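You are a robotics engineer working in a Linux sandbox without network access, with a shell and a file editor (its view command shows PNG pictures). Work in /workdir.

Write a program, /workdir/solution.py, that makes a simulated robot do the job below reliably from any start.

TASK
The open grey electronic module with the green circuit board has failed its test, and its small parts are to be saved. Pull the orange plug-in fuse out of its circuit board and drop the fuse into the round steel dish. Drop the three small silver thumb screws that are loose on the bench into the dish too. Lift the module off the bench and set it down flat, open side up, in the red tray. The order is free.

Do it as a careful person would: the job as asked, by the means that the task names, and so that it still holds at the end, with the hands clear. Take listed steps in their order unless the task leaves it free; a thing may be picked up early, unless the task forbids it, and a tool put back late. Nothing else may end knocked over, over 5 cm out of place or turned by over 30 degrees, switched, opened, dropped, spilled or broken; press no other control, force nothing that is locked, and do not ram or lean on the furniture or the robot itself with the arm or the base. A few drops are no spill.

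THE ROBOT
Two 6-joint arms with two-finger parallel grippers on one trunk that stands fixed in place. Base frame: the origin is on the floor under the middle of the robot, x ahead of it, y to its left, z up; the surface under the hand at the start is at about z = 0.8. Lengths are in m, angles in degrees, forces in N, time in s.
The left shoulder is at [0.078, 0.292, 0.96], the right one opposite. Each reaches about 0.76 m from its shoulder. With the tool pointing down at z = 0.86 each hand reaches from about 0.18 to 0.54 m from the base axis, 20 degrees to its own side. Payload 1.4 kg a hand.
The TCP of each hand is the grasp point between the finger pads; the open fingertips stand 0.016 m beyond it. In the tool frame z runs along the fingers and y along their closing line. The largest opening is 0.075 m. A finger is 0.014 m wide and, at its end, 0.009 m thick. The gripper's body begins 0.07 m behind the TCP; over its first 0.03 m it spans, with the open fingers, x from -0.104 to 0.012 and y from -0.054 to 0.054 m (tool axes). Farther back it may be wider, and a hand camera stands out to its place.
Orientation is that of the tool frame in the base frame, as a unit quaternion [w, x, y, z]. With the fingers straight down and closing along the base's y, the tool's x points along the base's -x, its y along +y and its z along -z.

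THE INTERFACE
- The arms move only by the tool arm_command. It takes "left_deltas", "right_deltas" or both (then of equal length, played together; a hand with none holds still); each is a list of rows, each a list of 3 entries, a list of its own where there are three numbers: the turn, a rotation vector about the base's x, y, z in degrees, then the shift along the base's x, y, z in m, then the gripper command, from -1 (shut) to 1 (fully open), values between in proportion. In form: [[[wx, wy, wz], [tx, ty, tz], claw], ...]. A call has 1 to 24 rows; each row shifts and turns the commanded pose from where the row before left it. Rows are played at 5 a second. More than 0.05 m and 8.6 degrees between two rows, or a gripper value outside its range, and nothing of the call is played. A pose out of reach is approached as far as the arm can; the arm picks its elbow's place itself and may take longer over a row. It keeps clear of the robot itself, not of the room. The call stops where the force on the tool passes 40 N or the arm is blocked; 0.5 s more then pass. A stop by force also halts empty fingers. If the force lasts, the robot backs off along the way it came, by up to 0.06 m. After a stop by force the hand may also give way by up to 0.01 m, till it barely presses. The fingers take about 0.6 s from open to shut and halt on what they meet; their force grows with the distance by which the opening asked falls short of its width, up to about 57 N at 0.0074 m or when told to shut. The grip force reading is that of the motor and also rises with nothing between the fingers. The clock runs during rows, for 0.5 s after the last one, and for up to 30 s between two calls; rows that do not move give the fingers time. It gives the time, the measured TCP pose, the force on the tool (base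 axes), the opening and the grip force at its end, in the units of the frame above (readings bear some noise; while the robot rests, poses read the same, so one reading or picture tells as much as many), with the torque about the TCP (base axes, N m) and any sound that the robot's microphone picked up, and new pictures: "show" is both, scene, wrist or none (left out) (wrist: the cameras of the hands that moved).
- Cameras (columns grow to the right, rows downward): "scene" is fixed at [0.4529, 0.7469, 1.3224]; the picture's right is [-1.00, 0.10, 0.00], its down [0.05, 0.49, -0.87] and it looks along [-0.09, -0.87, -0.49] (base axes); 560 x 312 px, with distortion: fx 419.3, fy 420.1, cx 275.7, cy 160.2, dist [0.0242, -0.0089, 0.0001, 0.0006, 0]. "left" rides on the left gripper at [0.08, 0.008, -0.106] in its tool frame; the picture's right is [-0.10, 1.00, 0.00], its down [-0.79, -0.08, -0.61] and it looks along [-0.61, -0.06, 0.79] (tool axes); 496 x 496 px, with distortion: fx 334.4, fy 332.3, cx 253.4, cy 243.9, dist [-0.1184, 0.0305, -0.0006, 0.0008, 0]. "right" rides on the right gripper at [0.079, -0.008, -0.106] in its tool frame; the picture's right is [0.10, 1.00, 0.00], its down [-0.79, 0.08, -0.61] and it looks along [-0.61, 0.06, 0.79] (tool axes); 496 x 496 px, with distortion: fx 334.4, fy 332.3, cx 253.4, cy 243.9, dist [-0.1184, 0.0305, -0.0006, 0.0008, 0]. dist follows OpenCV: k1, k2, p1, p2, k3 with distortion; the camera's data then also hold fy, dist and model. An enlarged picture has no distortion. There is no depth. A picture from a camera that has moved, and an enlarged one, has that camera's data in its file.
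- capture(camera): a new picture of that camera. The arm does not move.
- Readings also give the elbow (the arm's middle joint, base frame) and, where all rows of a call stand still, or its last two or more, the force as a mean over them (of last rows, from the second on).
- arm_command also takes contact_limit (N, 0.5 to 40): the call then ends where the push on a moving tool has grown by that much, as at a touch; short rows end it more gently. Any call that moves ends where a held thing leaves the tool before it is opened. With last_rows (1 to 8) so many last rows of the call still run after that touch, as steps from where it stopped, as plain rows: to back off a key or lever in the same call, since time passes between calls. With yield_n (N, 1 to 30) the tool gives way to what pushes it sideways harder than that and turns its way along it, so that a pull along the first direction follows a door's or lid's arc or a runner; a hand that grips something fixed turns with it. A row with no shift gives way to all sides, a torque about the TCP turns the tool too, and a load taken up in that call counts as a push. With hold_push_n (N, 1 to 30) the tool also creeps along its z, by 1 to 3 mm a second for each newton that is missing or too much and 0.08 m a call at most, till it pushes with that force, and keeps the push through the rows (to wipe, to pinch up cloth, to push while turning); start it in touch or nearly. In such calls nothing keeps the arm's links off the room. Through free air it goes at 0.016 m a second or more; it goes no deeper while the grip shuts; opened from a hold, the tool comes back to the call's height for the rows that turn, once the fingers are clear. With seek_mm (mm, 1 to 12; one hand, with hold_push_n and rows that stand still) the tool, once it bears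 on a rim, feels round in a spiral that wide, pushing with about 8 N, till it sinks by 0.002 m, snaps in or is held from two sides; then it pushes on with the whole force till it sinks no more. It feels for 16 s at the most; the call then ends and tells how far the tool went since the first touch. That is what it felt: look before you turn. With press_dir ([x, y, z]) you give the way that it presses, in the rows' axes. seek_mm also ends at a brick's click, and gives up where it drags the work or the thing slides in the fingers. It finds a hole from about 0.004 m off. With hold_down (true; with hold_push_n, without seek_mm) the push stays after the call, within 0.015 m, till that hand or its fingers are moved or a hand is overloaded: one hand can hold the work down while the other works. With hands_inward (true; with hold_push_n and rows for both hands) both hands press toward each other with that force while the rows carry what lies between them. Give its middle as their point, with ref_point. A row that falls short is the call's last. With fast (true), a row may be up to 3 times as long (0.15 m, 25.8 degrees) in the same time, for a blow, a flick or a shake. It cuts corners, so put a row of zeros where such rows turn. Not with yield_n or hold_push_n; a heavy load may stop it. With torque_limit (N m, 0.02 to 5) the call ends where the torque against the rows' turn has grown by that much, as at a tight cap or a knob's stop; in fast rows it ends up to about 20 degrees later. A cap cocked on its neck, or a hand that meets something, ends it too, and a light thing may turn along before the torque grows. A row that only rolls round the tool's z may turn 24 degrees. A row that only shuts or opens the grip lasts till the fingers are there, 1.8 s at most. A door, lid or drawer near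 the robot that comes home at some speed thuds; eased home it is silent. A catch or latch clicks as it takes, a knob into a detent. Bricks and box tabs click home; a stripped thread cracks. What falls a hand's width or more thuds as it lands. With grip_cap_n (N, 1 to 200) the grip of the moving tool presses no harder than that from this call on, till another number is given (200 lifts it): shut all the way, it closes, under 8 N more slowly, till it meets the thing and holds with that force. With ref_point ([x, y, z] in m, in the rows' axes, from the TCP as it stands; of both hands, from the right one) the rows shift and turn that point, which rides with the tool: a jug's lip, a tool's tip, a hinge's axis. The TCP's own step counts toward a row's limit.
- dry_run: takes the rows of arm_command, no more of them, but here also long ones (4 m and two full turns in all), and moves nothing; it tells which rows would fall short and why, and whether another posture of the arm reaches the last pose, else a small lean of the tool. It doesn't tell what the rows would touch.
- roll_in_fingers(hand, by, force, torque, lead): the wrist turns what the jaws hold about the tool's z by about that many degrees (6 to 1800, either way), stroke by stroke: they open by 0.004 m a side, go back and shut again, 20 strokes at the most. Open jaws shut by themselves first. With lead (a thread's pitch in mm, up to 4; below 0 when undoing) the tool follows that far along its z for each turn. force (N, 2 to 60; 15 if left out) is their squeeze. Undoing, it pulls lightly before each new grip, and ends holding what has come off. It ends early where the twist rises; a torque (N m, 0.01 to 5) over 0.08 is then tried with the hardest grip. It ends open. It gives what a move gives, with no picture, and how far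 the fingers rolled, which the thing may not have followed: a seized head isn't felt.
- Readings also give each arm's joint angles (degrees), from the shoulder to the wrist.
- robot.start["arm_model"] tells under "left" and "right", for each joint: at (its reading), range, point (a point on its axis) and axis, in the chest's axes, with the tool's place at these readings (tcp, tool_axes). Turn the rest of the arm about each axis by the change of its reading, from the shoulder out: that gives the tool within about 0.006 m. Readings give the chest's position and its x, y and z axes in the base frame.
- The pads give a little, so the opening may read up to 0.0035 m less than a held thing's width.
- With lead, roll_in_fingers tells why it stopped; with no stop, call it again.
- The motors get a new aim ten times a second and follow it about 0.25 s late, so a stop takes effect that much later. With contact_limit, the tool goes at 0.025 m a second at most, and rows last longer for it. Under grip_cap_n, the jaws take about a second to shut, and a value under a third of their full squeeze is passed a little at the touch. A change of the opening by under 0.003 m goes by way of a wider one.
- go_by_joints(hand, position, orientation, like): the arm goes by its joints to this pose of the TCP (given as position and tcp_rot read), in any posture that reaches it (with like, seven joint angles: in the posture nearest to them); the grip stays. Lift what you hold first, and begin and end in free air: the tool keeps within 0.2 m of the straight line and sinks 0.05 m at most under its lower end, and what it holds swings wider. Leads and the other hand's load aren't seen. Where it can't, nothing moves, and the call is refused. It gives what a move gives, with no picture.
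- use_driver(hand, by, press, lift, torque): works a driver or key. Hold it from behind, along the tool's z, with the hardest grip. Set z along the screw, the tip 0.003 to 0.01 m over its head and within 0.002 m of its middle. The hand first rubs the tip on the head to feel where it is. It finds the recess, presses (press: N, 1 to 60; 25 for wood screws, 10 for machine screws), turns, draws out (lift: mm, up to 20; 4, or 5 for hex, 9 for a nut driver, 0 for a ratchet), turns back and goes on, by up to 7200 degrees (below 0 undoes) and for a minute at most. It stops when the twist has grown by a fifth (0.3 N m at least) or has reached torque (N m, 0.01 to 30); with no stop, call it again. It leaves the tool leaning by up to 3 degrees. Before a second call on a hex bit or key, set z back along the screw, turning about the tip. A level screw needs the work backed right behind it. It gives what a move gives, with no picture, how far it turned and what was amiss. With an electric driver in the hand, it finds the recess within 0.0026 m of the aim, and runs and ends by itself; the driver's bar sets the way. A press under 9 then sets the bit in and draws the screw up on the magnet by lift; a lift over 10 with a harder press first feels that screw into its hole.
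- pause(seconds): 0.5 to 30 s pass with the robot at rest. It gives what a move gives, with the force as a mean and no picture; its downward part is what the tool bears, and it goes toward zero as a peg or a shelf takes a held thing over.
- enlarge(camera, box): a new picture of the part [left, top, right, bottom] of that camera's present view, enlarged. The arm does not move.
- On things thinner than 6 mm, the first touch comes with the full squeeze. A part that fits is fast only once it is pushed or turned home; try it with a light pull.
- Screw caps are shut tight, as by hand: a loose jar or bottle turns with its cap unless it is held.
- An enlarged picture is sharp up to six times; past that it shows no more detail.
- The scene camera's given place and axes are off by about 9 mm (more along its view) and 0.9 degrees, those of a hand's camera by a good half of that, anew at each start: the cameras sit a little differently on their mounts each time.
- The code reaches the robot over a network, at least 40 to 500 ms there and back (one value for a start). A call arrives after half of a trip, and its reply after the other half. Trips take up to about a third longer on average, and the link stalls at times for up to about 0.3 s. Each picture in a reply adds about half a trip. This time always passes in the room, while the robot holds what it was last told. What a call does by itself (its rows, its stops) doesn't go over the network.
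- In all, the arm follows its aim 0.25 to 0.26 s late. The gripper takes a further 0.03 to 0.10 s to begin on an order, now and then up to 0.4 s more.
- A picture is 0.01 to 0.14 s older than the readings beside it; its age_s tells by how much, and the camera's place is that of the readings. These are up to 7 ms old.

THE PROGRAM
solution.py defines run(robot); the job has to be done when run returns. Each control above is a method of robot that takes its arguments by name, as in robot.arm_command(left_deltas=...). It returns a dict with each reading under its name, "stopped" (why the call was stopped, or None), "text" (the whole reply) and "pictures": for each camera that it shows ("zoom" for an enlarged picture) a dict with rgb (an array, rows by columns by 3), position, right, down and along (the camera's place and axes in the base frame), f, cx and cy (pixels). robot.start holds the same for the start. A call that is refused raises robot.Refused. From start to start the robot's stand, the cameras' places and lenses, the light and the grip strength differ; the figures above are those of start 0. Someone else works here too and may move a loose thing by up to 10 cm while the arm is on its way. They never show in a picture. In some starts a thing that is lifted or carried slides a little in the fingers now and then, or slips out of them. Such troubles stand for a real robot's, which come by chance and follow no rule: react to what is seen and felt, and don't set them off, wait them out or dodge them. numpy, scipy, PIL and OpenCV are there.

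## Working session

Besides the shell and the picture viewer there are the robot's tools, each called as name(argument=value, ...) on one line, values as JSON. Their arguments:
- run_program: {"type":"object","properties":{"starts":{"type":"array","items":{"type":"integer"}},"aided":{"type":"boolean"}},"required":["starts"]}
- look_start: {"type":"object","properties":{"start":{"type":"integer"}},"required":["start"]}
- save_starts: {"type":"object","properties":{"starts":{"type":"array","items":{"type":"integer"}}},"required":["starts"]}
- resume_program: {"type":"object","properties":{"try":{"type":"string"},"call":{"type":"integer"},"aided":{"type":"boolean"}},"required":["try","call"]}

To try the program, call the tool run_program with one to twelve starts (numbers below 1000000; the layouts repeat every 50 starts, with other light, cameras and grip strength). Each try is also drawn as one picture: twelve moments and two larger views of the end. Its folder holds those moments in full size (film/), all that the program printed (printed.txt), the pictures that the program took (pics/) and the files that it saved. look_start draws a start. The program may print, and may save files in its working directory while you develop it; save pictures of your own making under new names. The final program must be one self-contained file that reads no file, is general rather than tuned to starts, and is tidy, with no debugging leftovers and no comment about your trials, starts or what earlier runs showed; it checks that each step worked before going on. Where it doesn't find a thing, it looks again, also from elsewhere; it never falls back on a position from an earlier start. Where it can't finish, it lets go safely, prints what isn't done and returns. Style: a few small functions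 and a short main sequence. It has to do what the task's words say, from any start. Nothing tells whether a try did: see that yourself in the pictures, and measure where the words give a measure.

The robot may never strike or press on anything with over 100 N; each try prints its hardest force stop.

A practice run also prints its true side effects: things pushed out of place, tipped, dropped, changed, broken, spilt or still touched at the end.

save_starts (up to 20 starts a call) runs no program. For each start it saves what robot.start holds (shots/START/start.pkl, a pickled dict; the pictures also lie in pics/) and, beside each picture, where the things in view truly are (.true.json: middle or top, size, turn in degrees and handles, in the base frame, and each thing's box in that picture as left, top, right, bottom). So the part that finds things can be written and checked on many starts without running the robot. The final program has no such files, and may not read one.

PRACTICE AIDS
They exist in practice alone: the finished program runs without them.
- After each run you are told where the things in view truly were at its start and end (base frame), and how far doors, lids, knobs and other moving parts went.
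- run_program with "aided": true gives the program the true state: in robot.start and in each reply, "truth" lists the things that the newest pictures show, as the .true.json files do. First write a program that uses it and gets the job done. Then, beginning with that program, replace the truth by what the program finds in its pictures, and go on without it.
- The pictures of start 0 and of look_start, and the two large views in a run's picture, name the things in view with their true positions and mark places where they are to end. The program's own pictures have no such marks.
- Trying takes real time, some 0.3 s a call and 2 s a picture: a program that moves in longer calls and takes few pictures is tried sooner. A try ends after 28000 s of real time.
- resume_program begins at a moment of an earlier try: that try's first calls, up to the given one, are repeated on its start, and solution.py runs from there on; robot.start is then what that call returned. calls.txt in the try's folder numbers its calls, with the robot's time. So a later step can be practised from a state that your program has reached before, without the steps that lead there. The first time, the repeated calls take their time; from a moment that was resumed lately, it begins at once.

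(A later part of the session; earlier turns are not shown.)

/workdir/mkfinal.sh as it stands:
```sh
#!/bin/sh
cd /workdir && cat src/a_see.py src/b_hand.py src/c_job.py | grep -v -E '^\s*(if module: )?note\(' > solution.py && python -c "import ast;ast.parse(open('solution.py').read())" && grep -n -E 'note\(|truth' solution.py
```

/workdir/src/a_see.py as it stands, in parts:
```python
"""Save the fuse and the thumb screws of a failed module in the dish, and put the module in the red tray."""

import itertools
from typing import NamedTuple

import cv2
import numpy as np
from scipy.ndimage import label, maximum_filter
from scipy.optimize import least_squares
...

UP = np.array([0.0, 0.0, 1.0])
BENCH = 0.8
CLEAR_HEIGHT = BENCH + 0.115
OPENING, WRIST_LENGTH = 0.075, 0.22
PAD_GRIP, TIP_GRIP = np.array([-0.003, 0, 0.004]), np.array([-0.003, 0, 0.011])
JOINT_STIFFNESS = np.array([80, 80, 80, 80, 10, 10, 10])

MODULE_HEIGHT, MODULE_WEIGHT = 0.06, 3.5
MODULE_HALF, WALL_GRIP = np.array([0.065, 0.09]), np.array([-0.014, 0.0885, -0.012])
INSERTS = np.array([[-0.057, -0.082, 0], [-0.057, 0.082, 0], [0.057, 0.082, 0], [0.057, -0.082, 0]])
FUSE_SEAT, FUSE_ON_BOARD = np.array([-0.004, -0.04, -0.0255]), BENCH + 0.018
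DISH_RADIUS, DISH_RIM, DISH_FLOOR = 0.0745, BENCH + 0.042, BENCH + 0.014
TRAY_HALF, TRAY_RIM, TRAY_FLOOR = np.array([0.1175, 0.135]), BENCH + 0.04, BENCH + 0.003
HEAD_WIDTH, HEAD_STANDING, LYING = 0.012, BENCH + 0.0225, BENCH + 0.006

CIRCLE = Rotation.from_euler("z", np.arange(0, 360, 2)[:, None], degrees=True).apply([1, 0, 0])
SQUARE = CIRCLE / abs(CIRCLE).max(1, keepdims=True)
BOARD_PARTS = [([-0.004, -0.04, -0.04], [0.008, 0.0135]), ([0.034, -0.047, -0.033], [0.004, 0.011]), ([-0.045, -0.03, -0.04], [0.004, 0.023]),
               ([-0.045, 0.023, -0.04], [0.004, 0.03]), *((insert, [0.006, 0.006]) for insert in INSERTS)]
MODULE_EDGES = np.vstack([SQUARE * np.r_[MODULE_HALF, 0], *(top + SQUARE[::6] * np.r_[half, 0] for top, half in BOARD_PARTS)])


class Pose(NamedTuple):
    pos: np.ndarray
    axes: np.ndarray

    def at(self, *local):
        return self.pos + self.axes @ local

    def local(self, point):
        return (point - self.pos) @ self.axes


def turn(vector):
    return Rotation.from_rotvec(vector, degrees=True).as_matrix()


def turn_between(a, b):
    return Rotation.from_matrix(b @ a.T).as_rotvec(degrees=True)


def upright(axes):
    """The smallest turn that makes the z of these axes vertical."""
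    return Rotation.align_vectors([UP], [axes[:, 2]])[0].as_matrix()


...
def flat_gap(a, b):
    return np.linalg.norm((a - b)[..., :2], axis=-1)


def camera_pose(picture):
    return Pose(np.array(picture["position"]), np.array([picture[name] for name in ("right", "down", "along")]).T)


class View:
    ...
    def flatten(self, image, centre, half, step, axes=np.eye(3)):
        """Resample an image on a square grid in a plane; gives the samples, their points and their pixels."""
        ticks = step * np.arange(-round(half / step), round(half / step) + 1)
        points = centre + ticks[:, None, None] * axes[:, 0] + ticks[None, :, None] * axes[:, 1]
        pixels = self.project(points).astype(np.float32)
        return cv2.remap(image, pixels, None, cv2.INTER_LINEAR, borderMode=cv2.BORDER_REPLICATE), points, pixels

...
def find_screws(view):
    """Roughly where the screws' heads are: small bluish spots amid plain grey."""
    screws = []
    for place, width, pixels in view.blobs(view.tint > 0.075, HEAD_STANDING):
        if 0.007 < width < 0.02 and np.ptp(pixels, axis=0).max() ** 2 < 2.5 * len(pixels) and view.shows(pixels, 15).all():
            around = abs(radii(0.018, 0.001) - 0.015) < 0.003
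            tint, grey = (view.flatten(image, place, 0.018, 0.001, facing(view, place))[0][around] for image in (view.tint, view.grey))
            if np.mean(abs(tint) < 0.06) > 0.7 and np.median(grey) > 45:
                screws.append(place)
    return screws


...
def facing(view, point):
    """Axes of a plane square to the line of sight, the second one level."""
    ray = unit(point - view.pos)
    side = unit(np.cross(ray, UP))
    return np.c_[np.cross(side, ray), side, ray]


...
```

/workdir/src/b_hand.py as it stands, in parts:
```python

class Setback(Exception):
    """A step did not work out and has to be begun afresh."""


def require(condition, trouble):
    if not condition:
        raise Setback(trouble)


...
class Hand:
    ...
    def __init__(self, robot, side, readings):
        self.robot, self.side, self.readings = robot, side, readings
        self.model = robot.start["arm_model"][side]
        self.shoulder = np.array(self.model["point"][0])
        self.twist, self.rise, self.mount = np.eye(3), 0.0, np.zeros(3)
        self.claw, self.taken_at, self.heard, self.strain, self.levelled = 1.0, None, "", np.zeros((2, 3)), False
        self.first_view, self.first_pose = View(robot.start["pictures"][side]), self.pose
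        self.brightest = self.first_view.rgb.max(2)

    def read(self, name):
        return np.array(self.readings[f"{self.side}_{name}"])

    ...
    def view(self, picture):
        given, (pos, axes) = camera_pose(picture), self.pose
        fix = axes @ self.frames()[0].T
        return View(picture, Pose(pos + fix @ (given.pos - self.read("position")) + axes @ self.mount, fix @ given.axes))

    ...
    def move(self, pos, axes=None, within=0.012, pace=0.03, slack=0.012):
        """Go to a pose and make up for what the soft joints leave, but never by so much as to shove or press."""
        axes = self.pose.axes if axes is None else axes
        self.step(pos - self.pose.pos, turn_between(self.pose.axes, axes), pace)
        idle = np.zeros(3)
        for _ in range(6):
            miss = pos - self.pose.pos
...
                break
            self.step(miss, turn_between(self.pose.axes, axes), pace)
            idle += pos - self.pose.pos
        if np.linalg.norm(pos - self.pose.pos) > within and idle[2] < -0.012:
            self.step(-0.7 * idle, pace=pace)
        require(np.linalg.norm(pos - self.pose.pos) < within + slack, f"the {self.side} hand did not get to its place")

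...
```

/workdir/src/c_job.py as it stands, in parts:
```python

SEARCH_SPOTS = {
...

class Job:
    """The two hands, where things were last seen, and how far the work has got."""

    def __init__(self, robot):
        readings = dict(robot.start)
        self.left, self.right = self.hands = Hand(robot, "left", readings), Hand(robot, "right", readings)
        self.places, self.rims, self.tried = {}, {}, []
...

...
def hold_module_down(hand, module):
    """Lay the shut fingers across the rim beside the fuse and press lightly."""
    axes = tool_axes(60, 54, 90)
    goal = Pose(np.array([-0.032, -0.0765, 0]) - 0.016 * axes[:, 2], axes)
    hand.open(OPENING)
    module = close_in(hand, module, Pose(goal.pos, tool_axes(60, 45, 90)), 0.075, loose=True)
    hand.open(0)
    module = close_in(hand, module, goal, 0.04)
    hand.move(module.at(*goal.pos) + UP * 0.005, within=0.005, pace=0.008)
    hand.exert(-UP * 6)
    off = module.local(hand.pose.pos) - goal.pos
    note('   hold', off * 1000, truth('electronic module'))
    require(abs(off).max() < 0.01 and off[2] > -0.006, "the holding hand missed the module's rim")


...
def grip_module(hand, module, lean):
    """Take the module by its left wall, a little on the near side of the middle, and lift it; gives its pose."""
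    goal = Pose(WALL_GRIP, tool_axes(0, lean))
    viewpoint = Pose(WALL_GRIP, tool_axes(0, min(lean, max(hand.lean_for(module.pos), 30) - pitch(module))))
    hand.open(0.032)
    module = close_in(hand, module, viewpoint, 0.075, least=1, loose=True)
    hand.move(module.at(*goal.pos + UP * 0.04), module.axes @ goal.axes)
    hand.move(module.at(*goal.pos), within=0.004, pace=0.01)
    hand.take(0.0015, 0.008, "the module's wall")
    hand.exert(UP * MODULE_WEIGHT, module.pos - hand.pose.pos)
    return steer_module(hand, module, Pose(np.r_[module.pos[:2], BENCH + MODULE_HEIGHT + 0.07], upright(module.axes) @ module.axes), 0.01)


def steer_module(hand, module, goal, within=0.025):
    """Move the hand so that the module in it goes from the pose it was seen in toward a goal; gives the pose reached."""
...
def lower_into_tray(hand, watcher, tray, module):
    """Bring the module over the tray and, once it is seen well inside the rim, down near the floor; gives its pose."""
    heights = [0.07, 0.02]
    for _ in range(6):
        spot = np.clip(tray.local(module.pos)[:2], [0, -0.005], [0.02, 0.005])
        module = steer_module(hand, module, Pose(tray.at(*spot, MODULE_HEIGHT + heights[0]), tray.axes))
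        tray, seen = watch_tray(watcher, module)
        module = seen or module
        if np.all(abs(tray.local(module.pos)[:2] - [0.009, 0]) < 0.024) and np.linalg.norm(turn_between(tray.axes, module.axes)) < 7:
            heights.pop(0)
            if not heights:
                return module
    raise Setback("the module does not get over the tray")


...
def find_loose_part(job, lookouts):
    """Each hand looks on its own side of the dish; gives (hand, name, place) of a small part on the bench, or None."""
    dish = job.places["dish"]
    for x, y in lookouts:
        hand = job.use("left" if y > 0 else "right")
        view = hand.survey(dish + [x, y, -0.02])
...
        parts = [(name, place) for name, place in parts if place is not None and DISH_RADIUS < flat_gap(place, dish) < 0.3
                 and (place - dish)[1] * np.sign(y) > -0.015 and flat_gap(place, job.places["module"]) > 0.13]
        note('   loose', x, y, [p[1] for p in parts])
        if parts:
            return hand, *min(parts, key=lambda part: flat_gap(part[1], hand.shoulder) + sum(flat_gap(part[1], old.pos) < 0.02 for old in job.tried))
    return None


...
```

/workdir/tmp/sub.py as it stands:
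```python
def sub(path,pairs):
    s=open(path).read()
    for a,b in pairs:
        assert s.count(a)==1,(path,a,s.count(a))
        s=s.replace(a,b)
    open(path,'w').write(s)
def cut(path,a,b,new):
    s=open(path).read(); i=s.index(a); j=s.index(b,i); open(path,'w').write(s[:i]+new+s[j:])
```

```bash
cd /workdir && cat > tmp/e7.py <<'E'
import sys; sys.path.insert(0,'tmp')
from sub import *
A,B,C='src/a_see.py','src/b_hand.py','src/c_job.py'
cut(A,'"""Save the fuse','import itertools','''"""Save the fuse and the thumb screws of a failed module in the dish, and put the module in the red tray.

Everything is found with the hand cameras. The right hand holds the module down while the left pulls the fuse; the
left then carries the module by a wall while the right watches, and last the loose parts are gathered from the bench.
Lengths are in metres, angles in degrees and forces in newtons.
"""

''')
cut(A,"UP = np.array","class Pose(",'''UP = np.array([0.0, 0.0, 1.0])
CIRCLE = Rotation.from_euler("z", np.arange(0, 360, 2)[:, None], degrees=True).apply([1, 0, 0])
SQUARE = CIRCLE / abs(CIRCLE).max(1, keepdims=True)

# The hands: where a held part sits in the tool's frame, and the joints' stiffness in N m a radian.
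OPENING, WRIST_LENGTH = 0.075, 0.22
PAD_GRIP, TIP_GRIP = np.array([-0.003, 0, 0.004]), np.array([-0.003, 0, 0.011])
JOINT_STIFFNESS = np.array([80, 80, 80, 80, 10, 10, 10])

# Sizes of the things, and heights of their parts as they rest on the bench.
BENCH = 0.8
CLEAR_HEIGHT = BENCH + 0.115
DISH_RADIUS, DISH_RIM, DISH_FLOOR = 0.0745, BENCH + 0.042, BENCH + 0.014
TRAY_HALF, TRAY_RIM, TRAY_FLOOR = np.array([0.1175, 0.135]), BENCH + 0.04, BENCH + 0.003
HEAD_WIDTH, HEAD_STANDING, LYING, LYING_ON_BOARD = 0.012, BENCH + 0.0225, BENCH + 0.006, BENCH + 0.018
MODULE_HALF, MODULE_HEIGHT, MODULE_WEIGHT = np.array([0.065, 0.09]), 0.06, 3.5

# Places on the module, from the middle of its rim. What stands up inside is given by its top and half its size.
INSERTS = np.array([[-0.057, -0.082, 0], [-0.057, 0.082, 0], [0.057, 0.082, 0], [0.057, -0.082, 0]])
FUSE_SEAT, WALL_GRIP, RIM_HOLD = np.array([[-0.004, -0.04, -0.0255], [-0.014, 0.0885, -0.012], [-0.032, -0.0765, 0]])
INSIDE = [
    ([-0.004, -0.04, -0.04], [0.008, 0.0135]),
    ([0.034, -0.047, -0.033], [0.004, 0.011]),
    ([-0.045, -0.03, -0.04], [0.004, 0.023]),
    ([-0.045, 0.023, -0.04], [0.004, 0.03]),
    *((insert, [0.006, 0.006]) for insert in INSERTS),
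]
MODULE_EDGES = np.vstack([SQUARE * np.r_[MODULE_HALF, 0], *(top + SQUARE[::6] * np.r_[half, 0] for top, half in INSIDE)])

# Spots of the work area to look at for each thing, and spots around the dish to look at for loose parts.
SEARCH_SPOTS = {
    "module": [(0.44, 0.17), (0.44, 0.03), (0.36, 0.26), (0.6, 0.15), (0.68, 0.08), (0.6, 0.05), (0.36, -0.05)],
    "dish": [(0.43, -0.04), (0.4, 0.08), (0.42, -0.16), (0.56, -0.04), (0.32, -0.04)],
    "tray": [(0.68, 0.07), (0.62, 0.2), (0.66, -0.06), (0.55, 0.07)],
}
AROUND_DISH = [(0.03, -0.13), (0.02, 0.11), (0.06, 0.22), (0.1, 0.01), (0.1, -0.01), (-0.04, -0.18), (0.12, -0.18)]


# ---- Geometry ----


''')
sub(A,[
('''def camera_pose(picture):''','''# ---- Seeing ----


def camera_pose(picture):'''),
('''            tint, grey = (view.flatten(image, place, 0.018, 0.001, facing(view, place))[0][around] for image in (view.tint, view.grey))
''','''            tint, grey = view.flatten(np.dstack([view.tint, view.grey]), place, 0.018, 0.001, facing(view, place))[0][around].T
'''),
])
sub(B,[
('''class Setback(''','''# ---- Moving ----


class Setback('''),
('''            if np.linalg.norm(miss) < within or max(-idle[2], np.linalg.norm(idle[:2])) > 0.024 or self.read("wrist_force")[2] > 12:
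''','''            held_up = max(-idle[2], np.linalg.norm(idle[:2])) > 0.024 or self.read("wrist_force")[2] > 12
            if np.linalg.norm(miss) < within or held_up:
'''),
('''        self.claw, self.taken_at, self.heard, self.strain, self.levelled = 1.0, None, "", np.zeros((2, 3)), False
''','''        self.claw, self.taken_at, self.heard, self.strain = 1.0, None, "", np.zeros((2, 3))
'''),
('''        self.twist, self.rise, self.mount = np.eye(3), 0.0, np.zeros(3)
''','''        self.twist, self.rise, self.mount, self.levelled = np.eye(3), 0.0, np.zeros(3), False
'''),
])
cut(C,"SEARCH_SPOTS = {","class Job:","# ---- The job ----\n\n\n")
sub(C,[
("FUSE_ON_BOARD","LYING_ON_BOARD"),
("np.array([-0.032, -0.0765, 0]) - ","RIM_HOLD - "),
('''    return steer_module(hand, module, Pose(np.r_[module.pos[:2], BENCH + MODULE_HEIGHT + 0.07], upright(module.axes) @ module.axes), 0.01)
''','''    lifted = Pose(np.r_[module.pos[:2], BENCH + MODULE_HEIGHT + 0.07], upright(module.axes) @ module.axes)
    return steer_module(hand, module, lifted, within=0.01)
'''),
('''        if np.all(abs(tray.local(module.pos)[:2] - [0.009, 0]) < 0.024) and np.linalg.norm(turn_between(tray.axes, module.axes)) < 7:
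''','''        inside = np.all(abs(tray.local(module.pos)[:2] - [0.009, 0]) < 0.024)
        if inside and np.linalg.norm(turn_between(tray.axes, module.axes)) < 7:
'''),
('''    dish = job.places["dish"]
    for x, y in lookouts:''','''    def rank(part):
        return flat_gap(part[1], hand.shoulder) + sum(flat_gap(part[1], old.pos) < 0.02 for old in job.tried)

    dish = job.places["dish"]
    for x, y in lookouts:'''),
('''key=lambda part: flat_gap(part[1], hand.shoulder) + sum(flat_gap(part[1], old.pos) < 0.02 for old in job.tried))''','''key=rank)'''),
])
E
python tmp/e7.py; ./mkfinal.sh; awk 'length>130 {print FILENAME": "FNR": "length}' solution.py; sed -n '/---- The job/,$p' solution.py
```

```text
# ---- The job ----


class Job:
    """The two hands, where things were last seen, and how far the work has got."""

    def __init__(self, robot):
        readings = dict(robot.start)
        self.left, self.right = self.hands = Hand(robot, "left", readings), Hand(robot, "right", readings)
        self.places, self.rims, self.tried = {}, {}, []
        self.first_stand, self.holder_empty, self.screws_dropped = None, False, 0

    def use(self, side):
        """One hand, with the other out of its way."""
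        hand, other = self.hands if side == "left" else self.hands[::-1]
        other.park()
        return hand

    def search(self, hand, name, finder, height, yaw=None):
        """Look where a thing was last seen and then all over the work area, until it is seen from a good place."""
        known = [self.places[name]] if name in self.places else []
        for aim in known + [np.r_[spot, height] for spot in SEARCH_SPOTS[name]]:
            for _ in range(3):
                view = hand.survey(aim, yaw)
                place = finder(view, aim)
                if place is None:
                    break
                self.places[name] = np.r_[place[:2], height]
                if flat_gap(place, aim) < 0.04:
                    return view, self.places[name]
                aim = self.places[name]
        raise Setback(f"the {name} is not to be seen")

    def survey_dish(self, hand):
        view, dish = self.search(hand, "dish", find_dish, DISH_RIM)
        self.rims["dish"] = dish + CIRCLE * DISH_RADIUS
        return view, dish

    def survey_tray(self, hand):
        tray = find_tray(self.search(hand, "tray", lambda view, _: getattr(find_tray(view), "pos", None), TRAY_RIM + 0.025)[0])
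        self.rims["tray"] = tray.at(0, 0, TRAY_RIM - TRAY_FLOOR) + SQUARE * np.r_[TRAY_HALF, 0] @ tray.axes.T
        return tray

    def survey_module(self, hand, least=3):
        def finder(view, aim):
            board = find_board(view)
            return getattr(find_module(hand.zoom(view, aim, 0.15), aim, 4), "pos", None) if board is None else board

        for yaw in (0, -15, -30) if hand is self.left else (None, 65, 80):
            view, near = self.search(hand, "module", finder, BENCH + MODULE_HEIGHT, yaw)
            module = find_module(hand.zoom(view, near, 0.15), near, least)
            if module is not None:
                return self.remember_module(module)
        raise Setback("the module's rim is not to be seen")

    def remember_module(self, module):
        self.places["module"] = np.r_[module.pos[:2], BENCH + MODULE_HEIGHT]
        self.rims["module"] = module.pos + MODULE_EDGES @ module.axes.T
        return module


def get_bearings(job):
    """Set each hand's readings right by its own fingertips and by the module."""
    for side in ("right", "left"):
        hand = job.use(side)
        if not hand.levelled:
            job.survey_dish(hand)
            job.survey_module(hand)
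            hand.find_mount()
            hand.level(job.survey_module(hand, least=4))
    job.first_stand = job.places["module"]


def close_in(hand, module, goal, height, least=2, loose=False):
    """Go to a height over a pose that is given in the module's axes, and find the module anew from there."""
    hand.travel(module.at(*goal.pos + UP * height), module.axes @ goal.axes, within=0.004 + height / 10)
    return found(track_module(hand.look(), module, least, loose), "the module")


def module_stays(hand, module, within):
    seen = track_module(hand.look(), module, least=1)
    return seen is not None and np.linalg.norm(seen.pos - module.pos) < within


def hold_module_down(hand, module):
    """Lay the shut fingers across the rim beside the fuse and press lightly."""
    axes = tool_axes(60, 54, 90)
    goal = Pose(RIM_HOLD - 0.016 * axes[:, 2], axes)
    hand.open(OPENING)
    module = close_in(hand, module, Pose(goal.pos, tool_axes(60, 45, 90)), 0.075, loose=True)
    hand.open(0)
    module = close_in(hand, module, goal, 0.04)
    hand.move(module.at(*goal.pos) + UP * 0.005, within=0.005, pace=0.008)
    hand.exert(-UP * 6)
    off = module.local(hand.pose.pos) - goal.pos
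    require(abs(off).max() < 0.01 and off[2] > -0.006, "the holding hand missed the module's rim")


def pull_fuse(job, hand):
    """Take the fuse by its ends and pull ever harder until it comes out."""
    module = job.survey_module(hand)
    axes = tool_axes(0, hand.lean_for(module.pos))
    goal = Pose(FUSE_SEAT + UP * 0.0085 - axes @ [-0.004, 0, 0.004], axes)
    hand.open(0.033)
    for height, least in ((0.06, 2), (0.028, 1)):
        module = close_in(hand, module, goal, height, least)
    job.holder_empty = find_fuse(hand.look(), module.at(*FUSE_SEAT), 0.008) is None
    require(not job.holder_empty, "the fuse is not in its holder")
    hand.move(module.at(*goal.pos), within=0.0025, pace=0.01)
    hand.take(0.017, 0.025, "the fuse")
    start, axes = hand.pose
    for _ in range(10):
        if "pop" not in hand.heard and hand.pose.pos[2] < start[2] + 0.012:
            hand.exert(UP * 2)
    is_out = "pop" in hand.heard or (hand.pose.pos[2] > start[2] + 0.012 and module_stays(hand, module, 0.004))
    require(is_out, "the fuse does not come out")
    hand.strain[:] = 0
    hand.move(start + UP * 0.06, axes, pace=0.012)


def choose_axes(hand, part, width, shank, rims, tried):
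    """The fingers' axes for a small part: clear of what stands around it, across its shank, and not as tried in vain."""
    edges = np.vstack(list(rims.values())) - part
    walls = np.vstack([edges, edges * [1, 1, 0]])
    reach, bearing, lean = flat_gap(part, hand.shoulder), hand.bearing(part), hand.lean_for(part)
    vain = [heading(old.axes[:, 1]) - 90 for old in tried if flat_gap(old.pos, part) < 0.012]

    def cost(option):
        x, y, z = (walls @ tool_axes(*option)).T
        back = np.maximum(-z, 0)
        room = np.max([x - 0.009, -x - 0.009 - 0.6 * back, abs(y) - width / 2 - 0.009 - 0.4 * np.maximum(back - 0.02, 0)], 0)
        askew = 0 if shank is None else max(crossing(option[0], heading(shank)) - 15, 0)
        again = sum(max(40 - crossing(option[0], old), 0) for old in vain)
        return abs(option - [bearing, lean]).sum() / 2 + askew + 3 * again + 2000 * np.maximum(0.004 - room, 0).sum()

    yaws = bearing + np.linspace(-1, 1, 31) * np.interp(reach, [0.42, 0.56], [105, 30])
    return tool_axes(*min(np.array(list(itertools.product(yaws, [lean, 0 if reach < 0.44 else lean]))), key=cost))


def look_at_fuse(hand, near):
    """The fuse's place, taken anew unless a wall hides part of it."""
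    fuse = find_fuse(hand.look(), near, 0.03, least=0.018)
    return near if fuse is None else fuse, None


def look_at_screw(hand, near):
    """The place of the screw's head and, if it lies, the way its shank points."""
    view = hand.look()
    screws = [screw for screw in find_screws(view) if flat_gap(screw, near) < 0.04]
    require(screws, "the screw is no longer in its place")
    near = min(screws, key=lambda screw: flat_gap(screw, near))
    head, shank = found(measure_screw(hand.zoom(view, near, 0.035), near), "the screw")
    require(LYING - 0.012 < head[2] < HEAD_STANDING + 0.012, "what was taken for a screw is none")
    return head, shank if head[2] < (HEAD_STANDING + LYING) / 2 else None


def pick_part(job, hand, name, part):
    """Close in on a loose part, looking twice, and take it; one that lies is taken gently, with the fingertips."""
    look, width = (look_at_fuse, 0.034) if name == "fuse" else (look_at_screw, 0.032)
    shank, tried = None, job.tried
    hand.open(width)
    for height, within in ((0.09, 0.012), (0.04, 0.003)):
        axes = choose_axes(hand, part, width, shank, job.rims, tried)
        job.tried = tried + [Pose(part, axes)]
        hand.travel(part - axes @ PAD_GRIP + UP * height, axes, within)
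        part, shank = look(hand, part)
    stands = name == "screw" and shank is None
    if stands:
        hand.move(part - axes @ PAD_GRIP, axes, within=0.002, pace=0.01)
    else:
        hand.touch_down(part - axes @ TIP_GRIP)
    hand.take(0.002, 0.032, f"the {name}", force=200 if stands else 15)


def drop_in_dish(job, hand):
    """Carry what the hand holds to the dish, make sure that it is still there, and let go just over its floor."""
    for _ in range(4):
        aim = job.places["dish"]
        axes = tool_axes(hand.bearing(aim), max(hand.lean_for(aim), 18))
        hand.travel(aim + UP * 0.08 - unit((aim - hand.shoulder) * [1, 1, 0]) * 0.03, axes, pace=0.02)
        dish = find_dish(hand.look(), aim)
        if dish is not None and flat_gap(dish, aim) < 0.03:
            hand.travel(dish + UP * 0.018, axes, within=0.009, pace=0.02)
            require(hand.holds(), "the part slipped out on the way")
            job.places["dish"] = dish
            hand.open(0.036)
            hand.lift_clear()
            return
        job.survey_dish(hand)
    raise Setback("the dish does not stay in its place")


def fuse_in_dish(view, dish):
    return find_fuse(view, np.r_[dish[:2], DISH_FLOOR + 0.006], DISH_RADIUS) is not None


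def save_fuse(job):
    """Get the fuse from the module to the dish; one that has fallen beside the module is left to save_loose_parts."""
    left, right = job.hands
    if job.holder_empty:
        module = job.survey_module(left)
        fuse = find_fuse(left.look(), np.r_[module.pos[:2], LYING_ON_BOARD], 0.11)
        if fuse is None or np.any(abs(module.local(fuse)[:2]) > MODULE_HALF):
            return
        pick_part(job, left, "fuse", fuse)
        left.move(left.pose.pos + UP * 0.04, pace=0.01)
        job.holder_empty = module_stays(left, module, 0.012)
        require(job.holder_empty, "the module comes up with the fuse")
    else:
        hold_module_down(right, job.survey_module(right))
        pull_fuse(job, left)
        right.relax()
        right.step(UP * 0.02, pace=0.01)
        right.move(right.pose.at(0, 0, -0.05), pace=0.015)
        right.park()
    drop_in_dish(job, left)
    require(fuse_in_dish(*job.survey_dish(left)), "the fuse missed the dish")


def grip_module(hand, module, lean):
    """Take the module by its left wall, a little on the near side of the middle, and lift it; gives its pose."""
    goal = Pose(WALL_GRIP, tool_axes(0, lean))
    viewpoint = Pose(WALL_GRIP, tool_axes(0, min(lean, max(hand.lean_for(module.pos), 30) - pitch(module))))
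    hand.open(0.032)
    module = close_in(hand, module, viewpoint, 0.075, least=1, loose=True)
    hand.move(module.at(*goal.pos + UP * 0.04), module.axes @ goal.axes)
    hand.move(module.at(*goal.pos), within=0.004, pace=0.01)
    hand.take(0.0015, 0.008, "the module's wall")
    hand.exert(UP * MODULE_WEIGHT, module.pos - hand.pose.pos)
    lifted = Pose(np.r_[module.pos[:2], BENCH + MODULE_HEIGHT + 0.07], upright(module.axes) @ module.axes)
    return steer_module(hand, module, lifted, within=0.01)


def steer_module(hand, module, goal, within=0.025):
    """Move the hand so that the module in it goes from the pose it was seen in toward a goal; gives the pose reached."""
    before = hand.pose
    fix = goal.axes @ module.axes.T
    hand.move(goal.pos + fix @ (before.pos - module.pos), fix @ before.axes, within, pace=0.012, slack=0.02)
    return Pose(hand.pose.at(*before.local(module.pos)), hand.pose.axes @ before.axes.T @ module.axes)


def watch_tray(hand, module):
    """The tray and the module over it as the free hand sees them; the latter is None where it is hidden."""
    view = hand.look()
    tray = found(find_tray(view), "the tray")
    close = hand.zoom(view, module.pos, 0.15)
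    module = track_module(close, module, loose=True) or find_module(close, module.pos)
    return tray, module


def lies_in(tray, module):
    off = abs(tray.local(module.pos) - UP * MODULE_HEIGHT)
    return np.all(off < [0.06, 0.055, 0.012]) and module.axes[2, 2] > np.cos(np.radians(5))


def lower_into_tray(hand, watcher, tray, module):
    """Bring the module over the tray and, once it is seen well inside the rim, down near the floor; gives its pose."""
    heights = [0.07, 0.02]
    for _ in range(6):
        spot = np.clip(tray.local(module.pos)[:2], [0, -0.005], [0.02, 0.005])
        module = steer_module(hand, module, Pose(tray.at(*spot, MODULE_HEIGHT + heights[0]), tray.axes))
        tray, seen = watch_tray(watcher, module)
        module = seen or module
        inside = np.all(abs(tray.local(module.pos)[:2] - [0.009, 0]) < 0.024)
        if inside and np.linalg.norm(turn_between(tray.axes, module.axes)) < 7:
            heights.pop(0)
            if not heights:
                return module
    raise Setback("the module does not get over the tray")


def set_down(hand, module, ground):
    hand.step(UP * (ground + MODULE_HEIGHT - module.pos[2] - 0.003), pace=0.005)
    hand.relax()
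    hand.open(0.025)
    hand.move(hand.pose.pos + [-0.01, 0, 0.06], pace=0.015)


def put_module_back(job, hand, module):
    """Stand a module whose far side has come to rest on a rim flat on the bench again; gives its pose."""
    module = grip_module(hand, module, 22)
    for height in (0.07, 0.02):
        module = steer_module(hand, module, Pose(job.first_stand + UP * height, upright(module.axes) @ module.axes))
    set_down(hand, module, BENCH - 0.005)
    return job.survey_module(hand)


def stow_module(job):
    left, right = job.hands
    module = job.survey_module(job.use("left"))
    if pitch(module) > 6:
        module = put_module_back(job, left, module)
    tray = job.survey_tray(job.use("right"))
    module = grip_module(left, module, left.lean_for(tray.at(*WALL_GRIP)))
    set_down(left, lower_into_tray(left, right, tray, module), TRAY_FLOOR)
    left.park()
    tray, module = watch_tray(right, Pose(tray.at(0, 0, MODULE_HEIGHT), tray.axes))
    require(lies_in(tray, job.remember_module(found(module, "the module"))), "the module does not lie flat in the tray")


def find_loose_part(job, lookouts):
    """Each hand looks on its own side of the dish; gives (hand, name, place) of a small part on the bench, or None."""
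    def rank(part):
        return flat_gap(part[1], hand.shoulder) + sum(flat_gap(part[1], old.pos) < 0.02 for old in job.tried)

    dish = job.places["dish"]
    for x, y in lookouts:
        hand = job.use("left" if y > 0 else "right")
        view = hand.survey(dish + [x, y, -0.02])
        parts = [("screw", screw) for screw in find_screws(view)] + [("fuse", find_fuse(view, np.r_[dish[:2], LYING], 0.3))]
        parts = [(name, place) for name, place in parts if place is not None and DISH_RADIUS < flat_gap(place, dish) < 0.3
                 and (place - dish)[1] * np.sign(y) > -0.015 and flat_gap(place, job.places["module"]) > 0.13]
        if parts:
            return hand, *min(parts, key=rank)
    return None


def save_loose_parts(job):
    """Drop the screws in the dish, and the fuse too if it has fallen on the bench."""
    for _ in range(6):
        view, dish = job.survey_dish(job.use("right"))
        close = job.right.zoom(view, dish - UP * 0.02, 0.075)
        has_fuse, screws = fuse_in_dish(close, dish), count_screws(close, dish)
        part = find_loose_part(job, AROUND_DISH[:1] if has_fuse and screws >= 3 else AROUND_DISH)
        if part is None:
            require(has_fuse, "the fuse is neither in the dish nor on the bench")
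            return require(max(screws, job.screws_dropped) >= 3, "a screw is neither in the dish nor on the bench")
        hand, name, place = part
        pick_part(job, hand, name, place)
        drop_in_dish(job, hand)
        job.screws_dropped += name == "screw"
    raise Setback("parts still lie on the bench")


def let_go(hand):
    """Put back what the hand still holds, and take it clear of the bench."""
    for release in (
        lambda: hand.holds() and hand.travel(*hand.taken_at, pace=0.012),
        hand.relax,
        lambda: hand.taken_at is not None and hand.open(0.032),
        hand.park,
    ):
        try:
            release()
        except (Setback, hand.robot.Refused) as trouble:
            print("While letting go:", trouble)


def attempt(job, step, tries, task):
    """Do a step, beginning it afresh after each setback; tells whether it worked."""
    for _ in range(tries):
        try:
            step(job)
            return True
        except (Setback, job.left.robot.Refused) as trouble:
            print("Setback:", trouble)
        finally:
            for hand in job.hands:
                let_go(hand)
    print("Not done:", task)
    return False


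def run(robot):
    job = Job(robot)
    if attempt(job, get_bearings, 4, "finding the module and the dish, and so the whole job"):
        attempt(job, save_fuse, 9, "taking the fuse from the module to the dish")
        attempt(job, stow_module, 7, "setting the module down in the tray")
        attempt(job, save_loose_parts, 6, "dropping all loose parts in the dish")
```

```bash
cd /workdir && cat > tmp/e8.py <<'E'
import sys; sys.path.insert(0,'tmp')
from sub import *
A,B,C='src/a_see.py','src/b_hand.py','src/c_job.py'
sub(C,[
('''            return require(max(screws, job.screws_dropped) >= 3, "a screw is neither in the dish nor on the bench")
''','''            require(max(screws, job.screws_dropped) >= 3, "a screw is neither in the dish nor on the bench")
            return
'''),
('''make sure that it is still there, and let go just over its floor."""''','''make sure that the dish is still there, and let go just over its rim."""'''),
('''def stow_module(job):
''','''def stow_module(job):
    """Set the module down in the tray with the left hand, while the right one watches."""
'''),
('''def set_down(hand, module, ground):
''','''def set_down(hand, module, ground):
    """Lower the held module the last bit, take the strain off the arm, let go and draw back."""
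'''),
])
E
python tmp/e8.py; ./mkfinal.sh; cp solution.py final_v1.py
```

```text
(no output)
```

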